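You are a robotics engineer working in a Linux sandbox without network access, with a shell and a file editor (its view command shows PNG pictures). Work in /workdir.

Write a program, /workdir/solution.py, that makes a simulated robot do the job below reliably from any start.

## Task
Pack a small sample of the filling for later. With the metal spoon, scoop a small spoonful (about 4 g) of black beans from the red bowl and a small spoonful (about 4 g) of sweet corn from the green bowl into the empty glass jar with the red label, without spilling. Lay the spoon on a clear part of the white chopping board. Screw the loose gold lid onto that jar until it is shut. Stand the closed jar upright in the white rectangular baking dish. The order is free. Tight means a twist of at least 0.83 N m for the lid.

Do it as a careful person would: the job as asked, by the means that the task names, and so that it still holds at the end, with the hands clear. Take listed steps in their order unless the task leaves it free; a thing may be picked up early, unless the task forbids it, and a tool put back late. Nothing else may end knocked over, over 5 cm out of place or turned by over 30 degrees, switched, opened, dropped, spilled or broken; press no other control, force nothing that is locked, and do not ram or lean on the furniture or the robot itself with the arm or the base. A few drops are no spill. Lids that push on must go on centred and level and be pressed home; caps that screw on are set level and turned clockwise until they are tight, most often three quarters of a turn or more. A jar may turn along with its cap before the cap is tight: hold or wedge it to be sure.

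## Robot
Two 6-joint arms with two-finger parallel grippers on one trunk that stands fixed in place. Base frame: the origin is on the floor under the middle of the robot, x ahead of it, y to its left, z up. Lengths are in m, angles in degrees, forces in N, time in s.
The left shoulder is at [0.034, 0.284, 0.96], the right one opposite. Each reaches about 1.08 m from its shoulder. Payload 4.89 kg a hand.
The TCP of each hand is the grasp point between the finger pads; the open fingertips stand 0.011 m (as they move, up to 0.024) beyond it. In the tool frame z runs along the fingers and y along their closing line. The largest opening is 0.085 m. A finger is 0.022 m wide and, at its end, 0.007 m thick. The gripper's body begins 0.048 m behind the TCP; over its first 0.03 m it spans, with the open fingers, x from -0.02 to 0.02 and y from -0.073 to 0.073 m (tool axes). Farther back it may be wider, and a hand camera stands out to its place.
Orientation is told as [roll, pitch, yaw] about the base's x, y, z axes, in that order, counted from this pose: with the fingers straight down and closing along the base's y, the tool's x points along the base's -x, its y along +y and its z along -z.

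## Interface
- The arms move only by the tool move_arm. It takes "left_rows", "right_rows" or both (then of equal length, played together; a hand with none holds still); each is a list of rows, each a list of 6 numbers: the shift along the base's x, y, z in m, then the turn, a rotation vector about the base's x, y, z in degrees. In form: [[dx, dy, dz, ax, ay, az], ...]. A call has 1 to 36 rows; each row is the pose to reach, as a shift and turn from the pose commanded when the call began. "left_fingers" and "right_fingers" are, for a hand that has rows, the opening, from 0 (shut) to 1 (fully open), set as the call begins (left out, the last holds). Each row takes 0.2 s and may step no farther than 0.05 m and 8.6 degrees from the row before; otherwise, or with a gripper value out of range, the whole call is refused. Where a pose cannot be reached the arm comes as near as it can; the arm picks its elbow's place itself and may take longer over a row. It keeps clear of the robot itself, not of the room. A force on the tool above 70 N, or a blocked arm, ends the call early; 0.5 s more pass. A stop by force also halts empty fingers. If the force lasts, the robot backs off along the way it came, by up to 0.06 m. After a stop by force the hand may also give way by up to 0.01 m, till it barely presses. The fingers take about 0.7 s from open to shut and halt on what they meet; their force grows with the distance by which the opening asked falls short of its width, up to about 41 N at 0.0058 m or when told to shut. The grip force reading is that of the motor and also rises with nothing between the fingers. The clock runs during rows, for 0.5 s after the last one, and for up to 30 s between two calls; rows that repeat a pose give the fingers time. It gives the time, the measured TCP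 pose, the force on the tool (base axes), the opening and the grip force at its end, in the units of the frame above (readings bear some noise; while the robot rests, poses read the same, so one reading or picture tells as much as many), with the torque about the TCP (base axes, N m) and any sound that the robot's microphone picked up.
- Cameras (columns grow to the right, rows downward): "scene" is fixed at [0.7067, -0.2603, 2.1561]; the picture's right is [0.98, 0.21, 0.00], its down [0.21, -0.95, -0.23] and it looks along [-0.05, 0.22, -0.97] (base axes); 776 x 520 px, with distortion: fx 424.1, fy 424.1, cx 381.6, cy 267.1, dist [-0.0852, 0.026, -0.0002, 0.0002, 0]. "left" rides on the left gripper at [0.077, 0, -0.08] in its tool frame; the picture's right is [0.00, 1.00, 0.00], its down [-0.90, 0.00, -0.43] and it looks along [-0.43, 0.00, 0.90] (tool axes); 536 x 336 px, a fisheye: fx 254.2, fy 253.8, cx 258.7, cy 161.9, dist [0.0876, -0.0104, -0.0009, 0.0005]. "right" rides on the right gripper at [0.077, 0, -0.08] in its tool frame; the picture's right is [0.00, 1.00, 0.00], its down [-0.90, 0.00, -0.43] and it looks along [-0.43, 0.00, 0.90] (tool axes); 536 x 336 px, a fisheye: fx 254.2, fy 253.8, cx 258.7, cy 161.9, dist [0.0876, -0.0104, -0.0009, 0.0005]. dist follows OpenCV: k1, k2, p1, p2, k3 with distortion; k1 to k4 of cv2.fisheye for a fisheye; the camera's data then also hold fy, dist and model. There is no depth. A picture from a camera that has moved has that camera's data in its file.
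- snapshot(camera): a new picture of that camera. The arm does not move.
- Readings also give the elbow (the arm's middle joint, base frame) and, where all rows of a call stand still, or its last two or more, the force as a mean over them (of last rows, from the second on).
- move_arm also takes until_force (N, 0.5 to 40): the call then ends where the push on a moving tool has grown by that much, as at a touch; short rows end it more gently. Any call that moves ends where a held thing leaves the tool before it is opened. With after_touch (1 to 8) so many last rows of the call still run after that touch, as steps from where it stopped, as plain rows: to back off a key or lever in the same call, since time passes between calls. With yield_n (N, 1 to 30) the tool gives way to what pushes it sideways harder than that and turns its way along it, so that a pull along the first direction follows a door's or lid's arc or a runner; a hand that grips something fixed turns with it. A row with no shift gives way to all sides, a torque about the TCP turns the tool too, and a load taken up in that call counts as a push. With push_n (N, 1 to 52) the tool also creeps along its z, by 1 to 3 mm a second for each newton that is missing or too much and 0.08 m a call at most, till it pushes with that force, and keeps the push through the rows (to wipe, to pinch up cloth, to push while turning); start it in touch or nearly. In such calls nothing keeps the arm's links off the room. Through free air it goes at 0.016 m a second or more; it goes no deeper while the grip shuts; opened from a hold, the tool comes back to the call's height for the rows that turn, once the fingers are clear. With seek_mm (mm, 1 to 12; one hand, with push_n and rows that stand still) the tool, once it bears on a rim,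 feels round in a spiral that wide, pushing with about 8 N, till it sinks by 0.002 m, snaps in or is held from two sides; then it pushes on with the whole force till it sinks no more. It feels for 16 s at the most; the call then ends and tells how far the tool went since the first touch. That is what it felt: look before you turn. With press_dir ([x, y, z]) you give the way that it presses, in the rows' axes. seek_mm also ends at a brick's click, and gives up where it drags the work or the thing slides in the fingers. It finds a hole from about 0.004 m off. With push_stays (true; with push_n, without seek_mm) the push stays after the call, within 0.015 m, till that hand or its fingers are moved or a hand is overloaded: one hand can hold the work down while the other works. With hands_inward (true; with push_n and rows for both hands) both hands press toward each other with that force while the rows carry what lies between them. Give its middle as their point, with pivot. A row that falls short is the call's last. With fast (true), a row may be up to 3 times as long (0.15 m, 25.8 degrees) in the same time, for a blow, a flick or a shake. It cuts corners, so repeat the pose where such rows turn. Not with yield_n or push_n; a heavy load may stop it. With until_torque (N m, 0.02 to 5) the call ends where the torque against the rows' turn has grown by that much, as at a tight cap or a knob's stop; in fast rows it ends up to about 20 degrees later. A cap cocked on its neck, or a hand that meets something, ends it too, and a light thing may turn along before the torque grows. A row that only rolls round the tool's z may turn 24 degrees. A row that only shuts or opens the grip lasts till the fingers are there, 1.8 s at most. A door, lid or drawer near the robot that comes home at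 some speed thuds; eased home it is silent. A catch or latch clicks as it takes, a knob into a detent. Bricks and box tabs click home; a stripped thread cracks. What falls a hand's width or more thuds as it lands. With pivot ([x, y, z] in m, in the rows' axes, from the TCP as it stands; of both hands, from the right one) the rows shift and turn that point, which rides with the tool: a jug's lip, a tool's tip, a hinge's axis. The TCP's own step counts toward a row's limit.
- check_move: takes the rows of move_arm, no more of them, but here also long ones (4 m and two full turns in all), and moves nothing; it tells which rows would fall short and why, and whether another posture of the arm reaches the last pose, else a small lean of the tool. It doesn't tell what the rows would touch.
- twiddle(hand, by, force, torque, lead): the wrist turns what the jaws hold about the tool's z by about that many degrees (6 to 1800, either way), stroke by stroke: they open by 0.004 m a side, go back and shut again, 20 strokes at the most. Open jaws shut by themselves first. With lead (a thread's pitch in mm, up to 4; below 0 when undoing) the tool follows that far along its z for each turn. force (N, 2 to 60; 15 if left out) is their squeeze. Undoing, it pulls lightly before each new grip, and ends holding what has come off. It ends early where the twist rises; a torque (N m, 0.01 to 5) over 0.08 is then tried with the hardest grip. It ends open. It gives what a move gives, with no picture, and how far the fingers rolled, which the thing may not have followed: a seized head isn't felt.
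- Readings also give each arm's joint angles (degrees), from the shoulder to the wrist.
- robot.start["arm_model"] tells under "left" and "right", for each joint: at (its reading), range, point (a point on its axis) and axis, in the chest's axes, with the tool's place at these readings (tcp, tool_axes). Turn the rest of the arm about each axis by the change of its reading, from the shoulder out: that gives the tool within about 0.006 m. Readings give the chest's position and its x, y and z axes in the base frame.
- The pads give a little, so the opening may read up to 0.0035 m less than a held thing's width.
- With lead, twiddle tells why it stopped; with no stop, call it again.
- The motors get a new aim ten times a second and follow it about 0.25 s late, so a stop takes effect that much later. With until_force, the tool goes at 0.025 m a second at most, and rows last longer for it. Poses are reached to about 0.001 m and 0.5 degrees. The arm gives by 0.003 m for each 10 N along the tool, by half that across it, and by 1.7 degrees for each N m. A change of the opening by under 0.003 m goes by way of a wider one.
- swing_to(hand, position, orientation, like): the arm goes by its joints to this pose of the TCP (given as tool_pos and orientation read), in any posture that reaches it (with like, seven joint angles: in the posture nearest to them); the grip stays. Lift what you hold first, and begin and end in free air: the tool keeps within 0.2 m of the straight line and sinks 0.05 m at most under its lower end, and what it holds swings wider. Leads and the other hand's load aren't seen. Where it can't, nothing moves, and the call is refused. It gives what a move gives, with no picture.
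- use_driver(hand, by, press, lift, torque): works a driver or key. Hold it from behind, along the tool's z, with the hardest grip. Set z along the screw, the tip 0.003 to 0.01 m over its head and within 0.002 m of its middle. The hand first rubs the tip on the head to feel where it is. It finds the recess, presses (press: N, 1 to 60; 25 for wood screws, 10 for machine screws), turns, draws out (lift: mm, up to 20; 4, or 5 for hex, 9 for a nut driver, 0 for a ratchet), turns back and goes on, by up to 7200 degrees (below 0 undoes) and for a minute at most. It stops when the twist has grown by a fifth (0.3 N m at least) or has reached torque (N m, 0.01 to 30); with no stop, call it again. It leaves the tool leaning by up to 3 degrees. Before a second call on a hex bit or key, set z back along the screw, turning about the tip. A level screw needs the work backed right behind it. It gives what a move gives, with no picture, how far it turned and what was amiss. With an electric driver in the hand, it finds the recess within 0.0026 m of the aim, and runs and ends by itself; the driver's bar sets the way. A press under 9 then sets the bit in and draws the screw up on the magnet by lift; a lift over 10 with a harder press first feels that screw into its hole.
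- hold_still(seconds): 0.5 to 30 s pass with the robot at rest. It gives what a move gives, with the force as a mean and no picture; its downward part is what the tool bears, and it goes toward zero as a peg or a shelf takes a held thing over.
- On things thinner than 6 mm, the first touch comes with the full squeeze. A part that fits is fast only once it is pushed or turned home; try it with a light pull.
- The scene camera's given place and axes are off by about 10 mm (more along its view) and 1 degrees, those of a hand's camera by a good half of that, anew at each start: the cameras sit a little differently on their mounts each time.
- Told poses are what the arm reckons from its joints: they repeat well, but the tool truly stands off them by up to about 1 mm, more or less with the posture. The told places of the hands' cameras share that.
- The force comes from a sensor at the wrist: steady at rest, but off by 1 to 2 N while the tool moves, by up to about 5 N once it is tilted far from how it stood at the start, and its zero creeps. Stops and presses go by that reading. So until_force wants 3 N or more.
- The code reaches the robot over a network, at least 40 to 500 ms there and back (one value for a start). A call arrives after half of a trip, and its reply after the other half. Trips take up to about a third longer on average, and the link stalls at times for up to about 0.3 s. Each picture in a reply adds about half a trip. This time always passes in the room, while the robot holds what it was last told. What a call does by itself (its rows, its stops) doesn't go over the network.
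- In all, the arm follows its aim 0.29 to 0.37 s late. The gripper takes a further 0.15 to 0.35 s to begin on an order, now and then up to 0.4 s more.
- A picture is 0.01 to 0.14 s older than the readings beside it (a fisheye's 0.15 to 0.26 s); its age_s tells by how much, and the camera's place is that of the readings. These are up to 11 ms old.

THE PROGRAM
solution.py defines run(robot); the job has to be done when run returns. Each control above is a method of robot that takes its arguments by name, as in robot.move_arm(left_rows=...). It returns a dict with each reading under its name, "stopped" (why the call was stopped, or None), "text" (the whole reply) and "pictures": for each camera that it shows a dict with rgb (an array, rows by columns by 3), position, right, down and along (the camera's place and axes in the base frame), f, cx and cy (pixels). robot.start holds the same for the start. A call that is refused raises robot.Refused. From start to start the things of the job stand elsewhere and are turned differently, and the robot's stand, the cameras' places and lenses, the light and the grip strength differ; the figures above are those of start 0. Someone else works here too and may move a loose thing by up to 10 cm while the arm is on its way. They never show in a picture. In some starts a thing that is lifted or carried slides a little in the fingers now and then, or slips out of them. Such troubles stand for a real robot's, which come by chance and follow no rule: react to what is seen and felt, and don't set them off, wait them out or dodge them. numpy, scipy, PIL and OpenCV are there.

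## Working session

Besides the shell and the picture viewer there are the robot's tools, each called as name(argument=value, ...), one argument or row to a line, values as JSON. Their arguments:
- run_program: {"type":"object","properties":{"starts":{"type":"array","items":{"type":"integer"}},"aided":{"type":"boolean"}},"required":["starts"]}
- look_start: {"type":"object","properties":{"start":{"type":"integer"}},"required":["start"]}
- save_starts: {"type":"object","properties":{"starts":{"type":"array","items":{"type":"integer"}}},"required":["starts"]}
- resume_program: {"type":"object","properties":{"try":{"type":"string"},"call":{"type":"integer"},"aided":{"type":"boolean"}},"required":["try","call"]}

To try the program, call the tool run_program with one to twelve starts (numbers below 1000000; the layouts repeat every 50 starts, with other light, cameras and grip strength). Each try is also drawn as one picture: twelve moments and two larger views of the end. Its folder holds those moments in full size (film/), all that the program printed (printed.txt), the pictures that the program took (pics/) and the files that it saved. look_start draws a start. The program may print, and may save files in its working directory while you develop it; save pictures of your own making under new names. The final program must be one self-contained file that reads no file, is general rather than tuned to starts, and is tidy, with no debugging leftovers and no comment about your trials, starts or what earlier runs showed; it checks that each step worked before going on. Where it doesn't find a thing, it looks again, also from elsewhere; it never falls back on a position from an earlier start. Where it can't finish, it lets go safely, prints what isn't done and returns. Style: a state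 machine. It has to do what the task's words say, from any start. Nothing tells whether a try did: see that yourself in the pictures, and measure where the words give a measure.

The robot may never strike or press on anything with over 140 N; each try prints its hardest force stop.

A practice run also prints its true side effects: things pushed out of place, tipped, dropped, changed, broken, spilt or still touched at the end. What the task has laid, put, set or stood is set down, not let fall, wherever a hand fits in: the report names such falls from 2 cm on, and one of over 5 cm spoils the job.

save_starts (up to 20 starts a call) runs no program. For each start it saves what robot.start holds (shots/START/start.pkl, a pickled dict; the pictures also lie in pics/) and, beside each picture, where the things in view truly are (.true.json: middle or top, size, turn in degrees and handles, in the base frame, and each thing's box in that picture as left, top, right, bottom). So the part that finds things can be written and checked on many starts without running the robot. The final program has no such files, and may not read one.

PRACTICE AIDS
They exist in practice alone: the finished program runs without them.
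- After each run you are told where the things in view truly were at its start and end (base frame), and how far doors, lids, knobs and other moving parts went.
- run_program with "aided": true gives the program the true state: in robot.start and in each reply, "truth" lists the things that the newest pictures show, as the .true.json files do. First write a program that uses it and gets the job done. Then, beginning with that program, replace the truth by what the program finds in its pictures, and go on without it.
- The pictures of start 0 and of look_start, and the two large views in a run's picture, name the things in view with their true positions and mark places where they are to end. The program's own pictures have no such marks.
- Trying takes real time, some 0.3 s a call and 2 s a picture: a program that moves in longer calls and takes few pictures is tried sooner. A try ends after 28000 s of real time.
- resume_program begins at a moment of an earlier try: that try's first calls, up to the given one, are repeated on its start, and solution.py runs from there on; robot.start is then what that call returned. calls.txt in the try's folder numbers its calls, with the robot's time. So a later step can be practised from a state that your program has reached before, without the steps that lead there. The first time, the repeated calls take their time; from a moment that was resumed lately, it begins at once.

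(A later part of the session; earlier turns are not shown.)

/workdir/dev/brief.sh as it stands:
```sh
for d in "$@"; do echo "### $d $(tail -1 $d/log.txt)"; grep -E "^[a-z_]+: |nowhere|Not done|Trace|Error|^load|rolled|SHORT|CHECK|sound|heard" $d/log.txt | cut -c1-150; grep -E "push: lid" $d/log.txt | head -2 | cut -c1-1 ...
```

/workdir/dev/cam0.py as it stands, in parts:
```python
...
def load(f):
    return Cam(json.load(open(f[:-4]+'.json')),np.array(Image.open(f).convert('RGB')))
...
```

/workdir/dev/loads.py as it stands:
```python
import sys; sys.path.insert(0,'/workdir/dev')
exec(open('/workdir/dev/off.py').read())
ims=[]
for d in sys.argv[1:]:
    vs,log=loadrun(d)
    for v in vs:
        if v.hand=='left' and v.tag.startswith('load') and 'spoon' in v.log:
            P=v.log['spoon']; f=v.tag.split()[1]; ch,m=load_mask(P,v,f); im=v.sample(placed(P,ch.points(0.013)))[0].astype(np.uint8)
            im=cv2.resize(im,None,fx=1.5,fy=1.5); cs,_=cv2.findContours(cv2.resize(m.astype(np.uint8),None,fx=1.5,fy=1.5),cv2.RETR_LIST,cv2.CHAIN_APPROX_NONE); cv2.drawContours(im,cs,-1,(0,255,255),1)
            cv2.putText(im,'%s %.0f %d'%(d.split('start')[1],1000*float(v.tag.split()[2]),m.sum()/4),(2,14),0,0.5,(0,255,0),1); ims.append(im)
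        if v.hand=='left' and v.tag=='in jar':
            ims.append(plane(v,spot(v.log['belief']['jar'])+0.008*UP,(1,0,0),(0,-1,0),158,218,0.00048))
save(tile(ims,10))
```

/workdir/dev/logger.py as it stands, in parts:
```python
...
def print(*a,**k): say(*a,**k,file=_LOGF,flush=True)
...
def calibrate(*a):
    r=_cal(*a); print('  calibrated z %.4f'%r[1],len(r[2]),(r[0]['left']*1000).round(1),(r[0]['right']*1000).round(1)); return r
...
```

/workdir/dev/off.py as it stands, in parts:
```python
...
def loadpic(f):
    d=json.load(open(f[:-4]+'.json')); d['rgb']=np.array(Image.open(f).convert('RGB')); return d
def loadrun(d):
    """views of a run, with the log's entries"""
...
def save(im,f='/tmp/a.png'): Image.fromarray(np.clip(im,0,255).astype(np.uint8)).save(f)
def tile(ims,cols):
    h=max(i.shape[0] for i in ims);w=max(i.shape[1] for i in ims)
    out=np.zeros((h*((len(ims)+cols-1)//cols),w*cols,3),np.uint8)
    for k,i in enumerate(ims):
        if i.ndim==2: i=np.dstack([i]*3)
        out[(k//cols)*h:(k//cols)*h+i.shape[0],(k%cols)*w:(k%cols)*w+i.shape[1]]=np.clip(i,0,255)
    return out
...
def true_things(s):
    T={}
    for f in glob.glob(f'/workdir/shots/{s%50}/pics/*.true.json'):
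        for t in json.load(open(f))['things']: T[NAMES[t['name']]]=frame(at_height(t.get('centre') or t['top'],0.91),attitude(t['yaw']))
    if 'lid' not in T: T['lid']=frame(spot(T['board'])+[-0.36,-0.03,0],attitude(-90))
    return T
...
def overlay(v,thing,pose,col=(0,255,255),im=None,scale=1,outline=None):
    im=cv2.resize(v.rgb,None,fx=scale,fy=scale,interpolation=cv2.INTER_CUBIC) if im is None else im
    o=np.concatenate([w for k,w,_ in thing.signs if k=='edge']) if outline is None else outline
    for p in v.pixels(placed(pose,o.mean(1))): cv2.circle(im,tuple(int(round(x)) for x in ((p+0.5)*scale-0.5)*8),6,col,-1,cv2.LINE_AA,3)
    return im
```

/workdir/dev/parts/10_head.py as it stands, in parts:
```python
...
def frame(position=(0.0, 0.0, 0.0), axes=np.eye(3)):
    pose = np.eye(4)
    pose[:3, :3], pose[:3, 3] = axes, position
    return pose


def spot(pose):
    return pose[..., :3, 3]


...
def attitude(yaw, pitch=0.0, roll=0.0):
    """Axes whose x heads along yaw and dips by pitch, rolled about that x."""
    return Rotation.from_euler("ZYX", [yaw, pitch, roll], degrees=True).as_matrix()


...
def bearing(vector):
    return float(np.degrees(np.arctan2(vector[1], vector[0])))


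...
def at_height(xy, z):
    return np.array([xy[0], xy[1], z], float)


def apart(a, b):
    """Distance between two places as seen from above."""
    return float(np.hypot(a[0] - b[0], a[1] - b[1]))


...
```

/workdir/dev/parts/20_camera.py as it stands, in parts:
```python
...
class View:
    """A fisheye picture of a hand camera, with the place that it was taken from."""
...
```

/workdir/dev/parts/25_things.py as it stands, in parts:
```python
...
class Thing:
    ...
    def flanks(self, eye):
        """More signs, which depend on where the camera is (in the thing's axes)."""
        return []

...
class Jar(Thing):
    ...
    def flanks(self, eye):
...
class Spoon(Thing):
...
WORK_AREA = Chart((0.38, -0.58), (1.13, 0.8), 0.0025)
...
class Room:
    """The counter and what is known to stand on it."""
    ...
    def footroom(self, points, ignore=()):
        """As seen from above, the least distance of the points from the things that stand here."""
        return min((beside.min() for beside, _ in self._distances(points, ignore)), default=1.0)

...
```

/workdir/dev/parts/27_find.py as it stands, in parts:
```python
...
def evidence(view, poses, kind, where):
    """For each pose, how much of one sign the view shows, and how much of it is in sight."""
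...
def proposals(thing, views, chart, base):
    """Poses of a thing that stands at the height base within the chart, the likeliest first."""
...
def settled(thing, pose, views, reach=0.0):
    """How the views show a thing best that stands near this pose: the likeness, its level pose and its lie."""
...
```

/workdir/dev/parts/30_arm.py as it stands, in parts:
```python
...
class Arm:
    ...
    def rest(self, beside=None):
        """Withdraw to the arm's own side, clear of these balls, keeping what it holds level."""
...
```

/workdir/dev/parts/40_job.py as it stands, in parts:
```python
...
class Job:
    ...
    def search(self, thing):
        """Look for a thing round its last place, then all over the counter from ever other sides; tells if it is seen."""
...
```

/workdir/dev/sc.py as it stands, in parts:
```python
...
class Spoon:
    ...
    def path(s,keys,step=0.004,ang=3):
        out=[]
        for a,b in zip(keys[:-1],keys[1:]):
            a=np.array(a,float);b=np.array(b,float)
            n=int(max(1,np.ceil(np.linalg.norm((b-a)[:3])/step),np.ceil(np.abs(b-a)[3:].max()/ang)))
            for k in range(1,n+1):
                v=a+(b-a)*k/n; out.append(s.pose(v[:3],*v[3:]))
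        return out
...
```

```bash
cd /workdir; cat runs/029_start112/log.txt | cut -c1-200; N=0 sh dev/brief.sh runs/029_start58 runs/029_start64 runs/029_start117; python3 dev/loads.py runs/029_start58 runs/029_start64 runs/029_start117 >/dev/null
```

```text
== survey t=0 call=0
  calibrated z 0.9095 2018 [ -0.6   2.4   3.  -14.8   7.7  10.8] [-0.5 -4.  -0.2  9.6  5.2  5.3]
  40 locate board True views [8, 9] best 1.13 rest 1.13 0.81 0.69 [ 0.908  -0.2502] 92  lie [0]
  40 locate dish True views [8, 9] best 1.14 rest 1.14 0.76 0.73 [0.8222 0.2838] 90  lie [0]
  40 locate bean bowl True views [8, 9] best 1.37 rest 1.37 0.44 0.44 [0.628  0.3103] 0  lie [0]
  40 locate corn bowl True views [8, 9] best 1.32 rest 1.32 0.56 0.52 [ 0.6467 -0.136 ] 0  lie [0]
  40 locate jar True views [8, 9] best 1.12 rest 1.12 0.31 0.30 [0.5522 0.0348] 0  lie [0]
  40 locate lid True views [8, 9] best 1.03 rest 1.03 0.34 0.33 [ 0.5482 -0.301 ] 0  lie [0]
  40 locate spoon True views [8, 9] best 0.89 rest 0.89 0.88 0.87 [0.7851 0.8012] 178  lie [1]
== pick_spoon t=40 call=18
== shift_spoon t=40 call=18
shift_spoon: the right hand finds no pose with room enough
== recover t=40 call=18
== pick_spoon t=40 call=18
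== shift_spoon t=40 call=18
shift_spoon: the right hand finds no pose with room enough
== recover t=40 call=18
== pick_spoon t=40 call=18
== shift_spoon t=40 call=18
shift_spoon: the right hand finds no pose with room enough
== recover t=40 call=18
== pick_spoon t=40 call=18
== shift_spoon t=40 call=18
shift_spoon: the right hand finds no pose with room enough
== recover t=40 call=18
== pick_spoon t=40 call=18
== shift_spoon t=40 call=18
shift_spoon: the right hand finds no pose with room enough
== recover t=40 call=18
== pick_spoon t=40 call=18
== shift_spoon t=40 call=18
shift_spoon: the right hand finds no pose with room enough
== recover t=40 call=18
== pick_spoon t=40 call=18
== shift_spoon t=40 call=18
shift_spoon: the right hand finds no pose with room enough
== recover t=40 call=18
== pick_spoon t=40 call=18
== shift_spoon t=40 call=18
shift_spoon: the right hand finds no pose with room enough
== recover t=40 call=18
== pick_spoon t=40 call=18
== shift_spoon t=40 call=18
shift_spoon: the right hand finds no pose with room enough
== recover t=40 call=18
== pick_spoon t=40 call=18
== shift_spoon t=40 call=18
shift_spoon: the right hand finds no pose with room enough
== recover t=40 call=18
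== give_up t=40 call=18
Not done: beans in the jar, corn in the jar, spoon on the board, lid tight, jar in the dish
end t=40
### runs/029_start58 end t=488
load bean bowl black depth 0.0050 -> 0.31 g (113)
load bean bowl black depth 0.0050 -> 4.57 g (677)
load jar black depth 0.0050 -> 2.01 g (391)
  CHECK every row is in reach ['stopped', 'text', 'every row is in reach', 'pictures']
load jar black depth 0.0050 -> 0.00 g (0)
load IN JAR black 2.62 g
load bean bowl black depth 0.0050 -> 0.01 g (13)
load bean bowl black depth 0.0050 -> 1.23 g (282)
load jar black depth 0.0050 -> 1.40 g (308)
load jar black depth 0.0050 -> 0.08 g (44)
load IN JAR black 4.00 g
load corn bowl yellow depth 0.0050 -> 0.00 g (0)
load corn bowl yellow depth 0.0050 -> 3.75 g (612)
load jar yellow depth 0.0050 -> 3.77 g (615)
load jar yellow depth 0.0050 -> 0.84 g (226)
load jar yellow depth 0.0050 -> 0.00 g (0)
load IN JAR yellow 6.31 g
  382 SHORT right miss [-3. -1. -3.] at [0.4334, -0.1423, 1.0772] [-0.8, 0.2, 0.0] q [20.3, -5.2, 0.0, 104.5, 98.8, 90.7, 20.3] ["right joints allow a
  rolled 81.0 3 gaps 0.0732 0.074
  push: lid at 0.0078 [3.0, 1.7, 10.1] [0.02, -0.02, 0.06] [-0.7 -1.8]
  push: lid at 0.0082 [3.5, 2.2, 4.8] [-0.16, -0.11, 0.07] [-0.3 -1.4]
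survey pick_spoon pass_spoon scoop pour scoop pour scoop pour lay_spoon hold_jar pick_lid set_lid tighten grip_jar carry_jar 
### runs/029_start64 end t=607
load bean bowl black depth 0.0050 -> 0.00 g (0)
  CHECK every row is in reach ['stopped', 'text', 'every row is in reach', 'pictures']
load bean bowl black depth 0.0050 -> 1.70 g (350)
load bean bowl black depth 0.0066 -> 1.99 g (389)
load bean bowl black depth 0.0066 -> 2.34 g (433)
load bean bowl black depth 0.0078 -> 5.02 g (721)
move_jar: no hand can carry the jar
  270 SHORT right miss [-42.  24. -31.] at [0.7186, -0.0953, 0.9693] [0.6, 56.2, -29.8] q [6.0, 73.8, 0.0, 1.1, 24.8, 60.3, 22.1] ['right hand out of 
load bean bowl black depth 0.0071 -> 0.08 g (46)
load bean bowl black depth 0.0071 -> 3.58 g (576)
load jar black depth 0.0071 -> 3.68 g (586)
load jar black depth 0.0071 -> 0.19 g (80)
load IN JAR black 4.47 g
load corn bowl yellow depth 0.0050 -> 0.00 g (0)
load corn bowl yellow depth 0.0050 -> 4.23 g (664)
load jar yellow depth 0.0050 -> 3.72 g (609)
load jar yellow depth 0.0050 -> 0.00 g (0)
load IN JAR yellow 5.70 g
  504 SHORT right miss [ 2. -1. -2.] at [0.603, -0.1482, 1.0788] [0.6, -0.1, 0.0] q [13.6, 13.9, 0.0, 83.8, 97.9, 89.4, 13.6] ["right joints allow a t
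  rolled 76.0 3 gaps 0.0745 0.0749
  push: lid at 0.0090 [0.0, -1.0, 1.4] [0.08, 0.03, -0.02] [-5.6  0.8]
  push: lid at 0.0098 [-3.1, -0.6, 7.0] [-0.05, 0.1, 0.05] [-5.8  0.3]
survey pick_spoon pass_spoon scoop scoop move_jar scoop scoop move_jar recover pick_spoon pass_spoon scoop pour scoop pour lay_spoon hold_jar pick_lid set_lid tighten grip_jar carry_jar 
### runs/029_start117 end t=384
load bean bowl black depth 0.0050 -> 0.06 g (39)
  CHECK every row is in reach ['stopped', 'text', 'every row is in reach', 'pictures']
load bean bowl black depth 0.0050 -> 3.65 g (583)
load jar black depth 0.0050 -> 2.93 g (504)
load jar black depth 0.0050 -> 0.00 g (0)
load IN JAR black 3.46 g
load corn bowl yellow depth 0.0050 -> 0.00 g (0)
load corn bowl yellow depth 0.0050 -> 3.84 g (623)
load jar yellow depth 0.0050 -> 3.54 g (589)
load jar yellow depth 0.0050 -> 0.00 g (0)
load IN JAR yellow 7.73 g
  288 SHORT right miss [-1.  1. -4.] at [0.6117, -0.2348, 1.0764] [0.5, 0.2, -0.3] q [5.0, 10.7, 0.0, 87.9, 98.5, 89.5, 5.3] ["right joints allow a tu
  rolled 77.0 3 gaps 0.0733 0.0741
  push: lid at 0.0074 [3.9, 0.0, 6.6] [0.01, -0.04, -0.02] [-2.5 -0.9]
  push: lid at 0.0078 [3.9, -0.5, 6.8] [-0.09, 0.05, 0.04] [-2.3 -0.5]
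survey pick_spoon pass_spoon scoop pour scoop pour lay_spoon hold_jar pick_lid set_lid tighten grip_jar carry_jar 
```

```bash
cd /workdir && cp /tmp/a.png /tmp/loads.png; cat > /tmp/t80.py <<'E'
import sys; sys.path.insert(0,'/workdir/dev')
exec(open('/workdir/dev/off.py').read())
vs,log=loadrun('/workdir/runs/029_start112')
errs,z,bare=calibrate(vs,0.9)
sp=Spoon(); T=frame((0.554,0.508,z),attitude(-72)); F=frame((0.7851,0.8012,z),attitude(178))
for name,p in(('true',T),('false',F)):
    f=settled(sp,p,vs,0.003); print(name,f.likeness,spot(f.rest))
    for k,v in enumerate(vs):
        P=(f.rest@f.lie)[None]; e=[evidence(v,P,kind,w) for kind,w,wt in sp.signs]
        if e[0][1][0]+e[1][1][0]>0: print('  ',k,v.hand,'d %.2f'%np.linalg.norm(v.origin-spot(p)),' '.join('%.2f/%.1f'%(a[0],b[0]) for a,b in e))
for p in itertools.islice(proposals(sp,vs,WORK_AREA,z),14): print(spot(p)[:2],round(bearing(p[:3,0])),'%.2f'%settled(sp,p,vs).likeness)
ims=[overlay(v,sp,F,(255,0,255),overlay(v,sp,T,scale=0.93),scale=0.93) for v in vs if v.hand=='left']
save(tile(ims,3))
E
python3 /tmp/t80.py
```

```text
true 0.8503560459888344 [0.5522 0.5064 0.9095]
   0 left d 0.47 0.51/1.0 0.54/1.0 0.66/1.0 0.24/1.0 0.17/1.0 0.00/1.0 0.00/1.0
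   1 right d 0.76 0.48/1.0 0.08/0.2 0.69/1.0 0.27/1.0 0.00/0.3 0.00/0.8 0.00/0.7
   2 left d 0.41 0.48/1.0 0.60/1.0 0.70/1.0 0.30/1.0 0.73/1.0 0.24/1.0 0.05/1.0
   4 left d 0.41 0.58/1.0 0.20/0.6 0.62/1.0 0.30/1.0 0.17/0.7 0.41/1.0 0.05/0.8
   6 left d 0.51 0.24/0.5 0.00/0.0 0.41/0.7 0.07/0.7 0.00/0.0 0.00/0.2 0.00/0.3
   8 left d 0.43 0.45/1.0 0.01/0.0 0.57/1.0 0.26/1.0 0.17/0.2 0.31/0.7 0.05/0.7
false 0.8947713955899271 [0.7849 0.8012 0.9095]
   0 left d 0.74 0.54/1.0 0.48/0.6 0.00/1.0 0.00/1.0 0.00/0.7 0.00/1.0 0.00/0.8
   1 right d 1.08 0.00/0.0 0.09/0.2 0.00/0.0 0.00/0.0 0.05/0.2 0.00/0.0 0.00/0.1
   2 left d 0.62 0.50/1.0 0.56/1.0 0.00/1.0 0.00/1.0 0.16/1.0 0.00/1.0 0.00/1.0
[0.5525 0.505 ] -72 0.85
[0.8125 0.8   ] 0 0.88
[0.76   0.7975] 180 0.87
[0.785 0.8  ] 176 0.89
[ 1.0425 -0.1425] -80 0.65
[0.57   0.3775] 88 0.57
[ 1.045 -0.2  ] 84 0.59
[ 0.995 -0.05 ] 8 0.48
[0.8775 0.7875] 172 0.79
[ 1.0475 -0.23  ] -80 0.58
[ 1.05   -0.2975] -80 0.59
[ 1.0475 -0.2625] -80 0.52
[ 0.9475 -0.06  ] -164 0.62
[ 1.035 -0.085] 92 0.58
```

View /tmp/a.png

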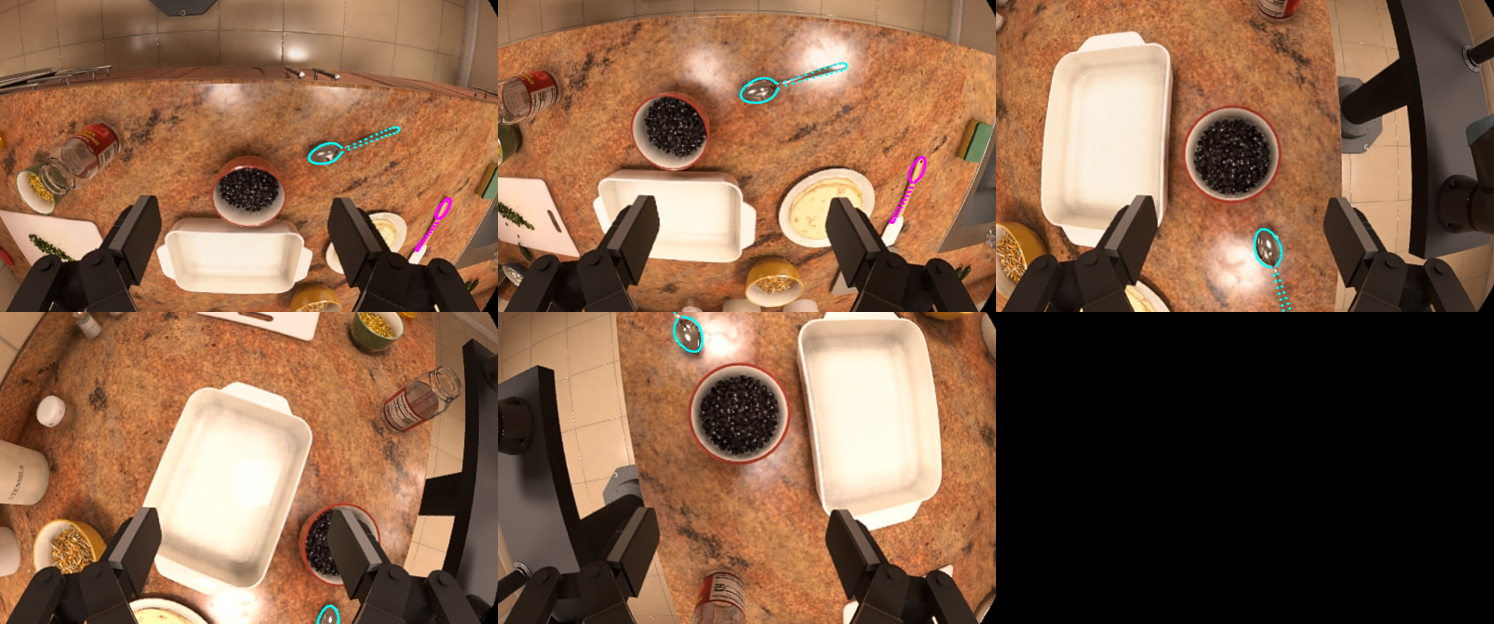

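View /tmp/loads.png

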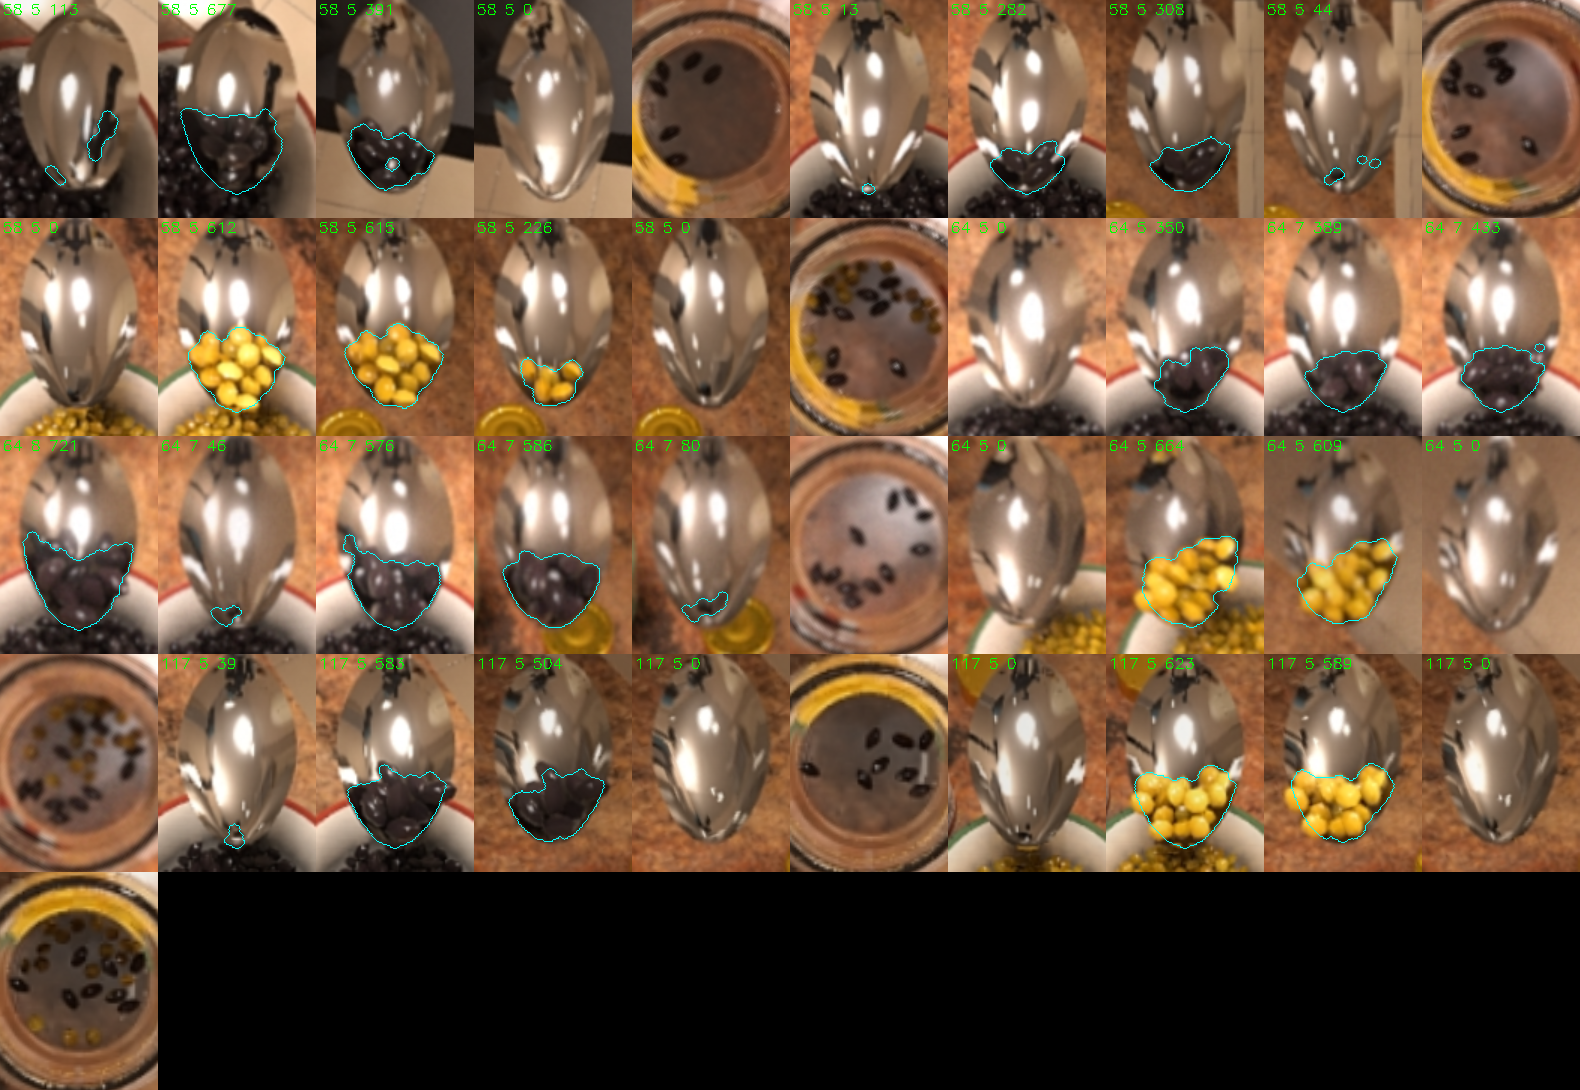

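```bash
cd /workdir && cat > /tmp/t81.py <<'E'
import sys; sys.path.insert(0,'/workdir/dev')
exec(open('/workdir/dev/off.py').read())
import re
runs={}
for d in sorted(glob.glob('/workdir/runs/0*')):
    s=int(re.search(r'start(\d+)',d)[1])
    if os.path.exists(d+'/log.txt') and 'calibrated' in open(d+'/log.txt').read() and int(d.split('/')[-1][:3])>=12: runs[s]=d
out={}
for s,d in list(runs.items())[int(sys.argv[1])::2]:
    log=pickle.load(open(d+'/log.pkl','rb')); log['views']=[e for e in log['views'] if e['tag']=='survey'][:10]
    fs=[f for f in sorted(glob.glob(d+'/pics/*.png')) if 'scene' not in f][:14]; vs=[]
    for e in log['views']:
        for f in fs:
            if e['hand'] in os.path.basename(f) and np.allclose(json.load(open(f[:-4]+'.json'))['position'],e['origin'],atol=1e-6):
                vs.append(View(loadpic(f),e['hand'],e['err'],e['balls'])); fs.remove(f); break
    errs,z,bare=calibrate(vs,0.9); T=true_things(s); room=Room(z)
    for n,p in T.items(): getattr(room,n).rest=p@frame((-0.02*(n=='board'),0,0))
    rows=[]
    for n in ('spoon','lid','jar'):
        th=getattr(room,n)
        cands=[(True,frame(at_height(spot(T[n]),z),T[n][:3,:3]))]+[(False,p) for p in itertools.islice((p for p in proposals(th,vs,WORK_AREA,z) if apart(spot(p),spot(T[n]))>0.04 and room.footroom(spot(p),(th,))>0),8 if n=='spoon' else 2)]
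        for true,p in cands:
            f=settled(th,p,vs,0.003*true); P=(f.rest@f.lie)[None]
            ev=[]
            for v in vs:
                shown=[*th.signs,*th.flanks((v.origin-spot(P[0]))@P[0,:3,:3])]
                ev.append([[x[0] for x in evidence(v,P,k,w)] for k,w,_ in shown])
            rows.append((n,true,spot(f.rest),np.array([np.linalg.norm(v.origin-spot(f.rest)) for v in vs]),np.array(ev),[w for *_,w in shown]))
    out[s]=rows
pickle.dump(out,open(f'/tmp/ev{sys.argv[1]}.pkl','wb'))
E
export OMP_NUM_THREADS=1 OPENBLAS_NUM_THREADS=1; (timeout 560 python3 /tmp/t81.py 0 & timeout 560 python3 /tmp/t81.py 1; wait); cat > /tmp/t82.py <<'E'
import pickle,numpy as np
D={**pickle.load(open('/tmp/ev0.pkl','rb')),**pickle.load(open('/tmp/ev1.pkl','rb'))}
def sc(r,power,W,floor=0.6):
    n,t,p,d,ev,w=r; tr=(min(d.min(),0.42)/d)**power
    return np.array(W if W and n=='spoon' else w)@((tr@ev[:,:,0])/np.maximum(tr@ev[:,:,1],floor))
for name,power,W in (('now',2,None),('p4',4,None),('p4 grey',4,[.9,.7,.3,-.4,.15,-.15,-.7]),('p4 grey2',4,[.9,.7,.35,-.35,.15,-.15,-.7]),('p6 grey',6,[.9,.7,.3,-.4,.15,-.15,-.7])):
    for n in ('spoon',)+(('lid','jar') if not W else ()):
        T={s:[sc(r,power,W) for r in R if r[0]==n and r[1]][0] for s,R in D.items()}; F={s:max((sc(r,power,W),tuple(r[2][:2].round(2).tolist())) for r in R if r[0]==n and not r[1]) for s,R in D.items()}
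        print(name,n,len(T),'true',np.sort(list(T.values()))[:4].round(2),'false',[(round(float(a),2),b) for a,b in sorted(F.values())[-3:]],'margin',np.sort([T[s]-F[s][0] for s in T])[:4].round(2))
E
python3 /tmp/t82.py
```

```text
now spoon 19 true [0.78 0.85 0.9  0.91] false [(1.0, (0.8, 0.79)), (1.01, (0.81, 0.79)), (1.11, (0.84, 0.8))] margin [-0.12 -0.04 -0.02  0.  ]
now lid 19 true [0.9  0.9  0.9  0.92] false [(0.45, (1.05, -0.55)), (0.45, (1.02, 0.48)), (0.47, (0.96, 0.56))] margin [0.43 0.48 0.49 0.5 ]
now jar 19 true [0.89 0.95 0.96 0.96] false [(0.37, (1.05, 0.29)), (0.38, (1.05, 0.33)), (0.42, (0.63, 0.74))] margin [0.56 0.59 0.62 0.63]
p4 spoon 19 true [0.78 0.85 0.92 0.93] false [(0.75, (1.1, -0.15)), (0.77, (1.09, -0.26)), (0.82, (1.09, -0.26))] margin [0.16 0.19 0.2  0.2 ]
p4 lid 19 true [0.91 0.91 0.93 0.95] false [(0.44, (1.02, 0.48)), (0.44, (1.06, 0.5)), (0.47, (1.02, 0.48))] margin [0.49 0.5  0.52 0.55]
p4 jar 19 true [0.89 0.94 0.95 0.96] false [(0.37, (1.05, 0.29)), (0.38, (1.05, 0.33)), (0.38, (1.04, 0.32))] margin [0.56 0.61 0.65 0.65]
p4 grey spoon 19 true [0.85 0.89 1.   1.  ] false [(0.79, (0.79, 0.52)), (0.79, (1.09, -0.26)), (0.85, (1.09, -0.26))] margin [0.2  0.21 0.22 0.23]
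p4 grey2 spoon 19 true [0.9  0.93 1.04 1.05] false [(0.86, (1.09, -0.26)), (0.88, (1.09, -0.26)), (0.93, (1.09, -0.26))] margin [0.17 0.17 0.2  0.22]
p6 grey spoon 19 true [0.86 0.88 1.   1.01] false [(0.77, (0.79, 0.52)), (0.78, (0.79, 0.52)), (0.83, (1.09, -0.26))] margin [0.23 0.24 0.24 0.24]
```

```bash
cd /workdir && sed -n 10,75p runs/029_start64/log.txt | cut -c1-330; grep -E "move_jar" runs/029_start64/trace.txt | cut -c1-230
```

```text
== pick_spoon t=39 call=18
  62 locate spoon True views [10] best 0.97 rest 0.96 0.96 0.88 [0.6074 0.3603] 155  lie [0]
== pass_spoon t=72 call=24
  81 refit roll -0 0.86 views [11, 12] shift [ 0.   0.7 -2.5] turn [ 0.  -2.4 -0. ] 
== scoop t=91 call=32
  100 refit roll -1 0.84 views [13, 14] shift [-3.8 -1.1 -3.7] turn [-1.5  4.3  0.3] 
  100 locate bean bowl True views [13, 14] best 1.24 rest 1.24 1.24 0.21 [0.687  0.2148] 0  lie [0]
load bean bowl black depth 0.0050 -> 0.00 g (0)
  CHECK every row is in reach ['stopped', 'text', 'every row is in reach', 'pictures']
  110 refit roll -0 0.84 views [15, 16] shift [-4.   0.   2.5] turn [ 1.4  2.8 -0. ] 
  110 locate bean bowl True views [15, 16] best 1.19 rest 1.19 1.19 0.33 [0.687 0.214] 0  lie [0]
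load bean bowl black depth 0.0050 -> 1.70 g (350)
== scoop t=110 call=40
== move_jar t=110 call=40
  133 own view 17 0.77 off [0. 1. 0.] 
  136 own view 18 0.74 off [-3.   0.   1.5] 
  150 stop [move_arm] stopped in row 11 (left hand): the force on the tool changed by as muc L [ 0.6025 -0.1463  0.9992] [0.4 1.4 1.1] R [ 0.3901 -0.4806  1.24  ] [-0.2 -0.9 -2. ]
  159 locate jar True views [19] best 1.20 rest 1.20 1.20 0.41 [ 0.5988 -0.1508] 0  lie [0]
== scoop t=159 call=56
  182 refit roll -0 0.95 views [20, 21] shift [-1.8  0.6 -3.1] turn [0.  4.6 0.2] 
  182 locate bean bowl True views [20, 21] best 1.16 rest 1.16 1.16 0.28 [0.6875 0.2135] 0  lie [0]
load bean bowl black depth 0.0066 -> 1.99 g (389)
  192 refit roll 0 0.86 views [22, 23] shift [0.  0.3 0.3] turn [ 0.  -0.7 -0.1] 
  192 locate bean bowl True views [22, 23] best 1.18 rest 1.18 1.18 0.35 [0.6873 0.2148] 0  lie [0]
load bean bowl black depth 0.0066 -> 2.34 g (433)
  203 refit roll 0 0.90 views [24, 25] shift [-1.3 -0.7 -4.8] turn [0.  3.6 0.5] 
  203 locate bean bowl True views [24, 25] best 1.17 rest 1.17 1.17 0.31 [0.6875 0.214 ] 0  lie [0]
load bean bowl black depth 0.0078 -> 5.02 g (721)
== scoop t=213 call=71
== move_jar t=213 call=71
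  263 stop [move_arm] stopped in row 15 (right hand): the force on the tool changed by as mu L [0.6734 0.2502 1.0521] [2.2 0.1 1.3] R [ 0.6704 -0.066   0.9323] [ 0.9  0.6 -0.1]
move_jar: no hand can carry the jar
== recover t=267 call=77
  270 SHORT right miss [-42.  24. -31.] at [0.7186, -0.0953, 0.9693] [0.6, 56.2, -29.8] q [6.0, 73.8, 0.0, 1.1, 24.8, 60.3, 22.1] ['right hand out of reach, approached as far as the arm can: row 3 (row 3: joint 3 at its end (1 is at the shoulder); short by 0.02 m and 0.0 degrees)', "right joints allow a turn about the tool's z o
== pick_spoon t=270 call=79
  275 locate spoon True views [26] best 0.89 rest 0.89 0.77 0.77 [ 0.6095 -0.0277] 150  lie [1]
  278 locate spoon True views [27] best 0.90 rest 0.90 0.89 0.78 [ 0.6092 -0.0279] 149  lie [1]
== pass_spoon t=288 call=87
  294 refit roll 16 0.84 views [28, 29] shift [ 0.   0.4 -1.5] turn [0.  1.1 1.7] 
== scoop t=303 call=95
  313 refit roll -0 0.91 views [30, 31] shift [-0.5  1.2 -1.5] turn [ 0.  -1.4 -0. ] 
  313 locate bean bowl True views [30, 31] best 1.16 rest 1.16 1.16 0.20 [0.6873 0.214 ] 0  lie [0]
load bean bowl black depth 0.0071 -> 0.08 g (46)
  323 refit roll 3 0.94 views [32, 33] shift [0.5 0.4 0. ] turn [3.4 0.  0.3] 
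  323 locate bean bowl True views [32, 33] best 1.15 rest 1.15 1.15 0.25 [0.687  0.2138] 0  lie [0]
load bean bowl black depth 0.0071 -> 3.58 g (576)
== pour t=323 call=103
  334 refit roll 2 0.96 views [34, 35] shift [ 0.  -0.4 -0. ] turn [-1.5 -0.3  0.5] 
  334 locate jar True views [34, 35] best 0.92 rest 0.92 0.92 0.24 [ 0.5985 -0.1505] 0  lie [0]
load jar black depth 0.0071 -> 3.68 g (586)
  347 refit roll -2 0.82 views [36, 37] shift [-0.5 -0.2  0. ] turn [-3.   0.7 -0. ] 
  347 locate jar True views [36, 37] best 0.85 rest 0.85 0.85 0.24 [ 0.5985 -0.1505] 0  lie [0]
load jar black depth 0.0071 -> 0.19 g (80)
load IN JAR black 4.47 g
== scoop t=352 call=114
  360 refit roll -2 0.84 views [39, 40] shift [ 0.  -2.4  0.4] turn [0.  1.  0.1] 
  360 locate corn bowl True views [39, 40] best 1.05 rest 1.05 1.05 0.22 [ 0.73   -0.2927] 0  lie [0]
load corn bowl yellow depth 0.0050 -> 0.00 g (0)
  370 refit roll -0 0.83 views [41, 42] shift [-0.5  1.2  0.2] turn [ 1.5  0.7 -0.6] 
  370 locate corn bowl True views [41, 42] best 1.02 rest 1.02 1.02 0.31 [ 0.7302 -0.2927] 0  lie [0]
load corn bowl yellow depth 0.0050 -> 4.23 g (664)
== pour t=370 call=122
  379 refit roll -0 0.72 views [43, 44] shift [-2.1  0.3 -1.7] turn [0.  6.5 0.3] 
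  379 locate jar True views [43, 44] best 0.75 rest 0.75 0.75 0.30 [ 0.6    -0.1505] 0  lie [0]
load jar yellow depth 0.0050 -> 3.72 g (609)
  392 refit roll -7 0.60 views [45, 46] shift [-5.5 -1.  -6. ] turn [-7.5 -0.   0.9] 
41 120.7 move_jar right 30 row [-0.2072 -0.5395  0.1748 -0.      0.     30.    ] {} -> [0.39, -0.4795, 1.2399] [-3.2, 66.5, -93.3] F [0.4, 0.1, -2.2] [0.16, 0.06, -0.05] gap 0.0119 44.9 
42 126.6 move_jar right 3 row [ 0.     -0.0005 -0.0004  0.     -0.      0.    ] {} -> [0.3901, -0.4806, 1.24] [-3.2, 66.5, -93.4] F [0.3, -0.1, -1.6] [0.08, 0.06, -0.07] gap 0.0119 44.4 
43 132.6 move_jar left 25 row [ -0.0147  -0.3273  -0.0235  78.398  136.2316  87.1243] {'left_fingers': 1.0} -> [0.6921, -0.08, 1.028] [0.4, -69.9, -120.5] F [0.0, 1.5, 1.3] [0.04, -0.01, 0.22] gap 0.0853 0.1 
45 135.7 move_jar left 5 row [-0.0133 -0.0249 -0.0102 -0.0173  0.1688  0.1242] {} -> [0.6786, -0.1049, 1.0185] [0.3, -69.9, -120.3] F [0.6, 1.5, 0.9] [-0.01, 0.05, 0.16] gap 0.0853 0.1 
47 139.1 move_jar left 7 row [-0.0251 -0.0437 -0.0195 -0.0348  0.1392  0.0182] {} -> [0.6536, -0.149, 0.999] [0.3, -69.9, -120.3] F [0.8, 2.4, 1.5] [0.01, 0.02, 0.2] gap 0.0853 0.0 
48 141.4 move_jar left 1 row [0. 0. 0. 0. 0. 0.] {'left_fingers': 0.0} -> [0.6537, -0.1485, 0.9991] [0.7, -69.9, -120.7] F [-1.1, 2.5, 4.0] [-0.02, -0.05, 0.25] gap 0.0752 44.7 
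49 143.1 move_jar left 4 row [0.    0.    0.015 0.    0.    0.   ] {} -> [0.6539, -0.1491, 1.0136] [0.4, -69.9, -120.4] F [1.0, 1.4, -1.2] [0.04, 0.02, 0.08] gap 0.0752 44.2 
50 145.1 move_jar left 4 row [-0.0258  0.0014  0.0027 -0.0262 -0.0444 -0.    ] {} -> [0.6278, -0.1477, 1.0161] [0.4, -69.9, -120.4] F [0.9, 1.8, -1.1] [0.03, 0.02, 0.13] gap 0.0752 44.3 
51 146.8 move_jar left 4 row [-0.0256  0.0014  0.003  -0.0524 -0.0888 -0.    ] {} -> [0.6024, -0.1458, 1.0188] [0.4, -69.9, -120.4] F [0.7, 2.3, -1.2] [0.0, 0.02, 0.19] gap 0.0752 44.2 
52 149.8 move_jar left 12 row [ 0.      0.     -0.0277 -0.      0.      0.    ] {'until_force': 4} -> [0.6025, -0.1463, 0.9992] [0.8, -69.9, -120.8] F [0.4, 1.4, 1.1] [-0.07, -0.02, 0.17] gap 0.0752 44.0 stopped in row 11 (left ha
53 151.3 move_jar left 1 row [0. 0. 0. 0. 0. 0.] {'left_fingers': 1.0} -> [0.6025, -0.1463, 0.9992] [0.8, -69.9, -120.7] F [0.5, 1.4, 1.3] [0.04, 0.0, 0.16] gap 0.0853 0.0 
54 153.4 move_jar left 6 row [ 0.0397  0.0692  0.0292  0.     -0.     -0.    ] {} -> [0.6421, -0.0765, 1.0288] [0.9, -69.9, -120.8] F [0.1, 3.0, 1.6] [-0.03, -0.04, 0.3] gap 0.0853 0.1 
55 158.9 move_jar left 22 row [  -0.2074   -0.0291    0.1015   50.1344 -120.4208  -41.1648] {} -> [0.4339, -0.1049, 1.1299] [0.4, 54.8, 165.3] F [3.5, -2.8, 1.4] [0.38, 0.42, 0.21] gap 0.0853 0.1 
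72 220.7 move_jar right 33 row [-0.3563 -0.5299  0.1848 -0.     -0.      0.    ] {} -> [0.3903, -0.4796, 1.2394] [1.1, 76.7, -69.4] F [0.4, 0.5, -2.6] [0.18, 0.15, -0.02] gap 0.0119 44.7 
73 257.4 move_jar right 29 row [  0.2797   0.4136  -0.2082 -15.6736 -13.1121  39.5433] {} -> [0.6696, -0.0656, 1.0311] [0.6, 56.5, -30.1] F [0.1, -0.2, -3.4] [0.15, 0.28, -0.04] gap 0.0119 45.2 
74 259.1 move_jar right 4 row [ 0.0004 -0.0004 -0.0419  0.1279  0.1268  0.1997] {} -> [0.6703, -0.0668, 0.99] [0.6, 57.0, -30.1] F [1.2, -0.8, 1.2] [0.22, 0.41, -0.04] gap 0.0119 44.3 
75 263.0 move_jar right 15 row [-0.0003  0.0008 -0.0641 -0.1221 -0.3062  0.1995] {'until_force': 8} -> [0.6704, -0.066, 0.9323] [0.5, 56.9, -29.9] F [0.9, 0.6, -0.1] [0.1, 0.31, 0.04] gap 0.0119 44.6 stopped in row 15 (right hand)
76 264.7 move_jar right 1 row [0. 0. 0. 0. 0. 0.] {'right_fingers': 0.47058823529411764} -> [0.6709, -0.0659, 0.9316] [0.5, 56.5, -29.8] F [0.5, -0.1, -2.9] [0.14, 0.33, 0.0] gap 0.0396 0.1 
77 266.6 move_jar right 5 row [ 0.036  -0.0211  0.0276  0.      0.      0.    ] {} -> [0.7068, -0.0875, 0.9595] [0.5, 56.4, -29.9] F [0.1, -0.7, -3.0] [0.2, 0.31, -0.09] gap 0.0396 0.1 
```

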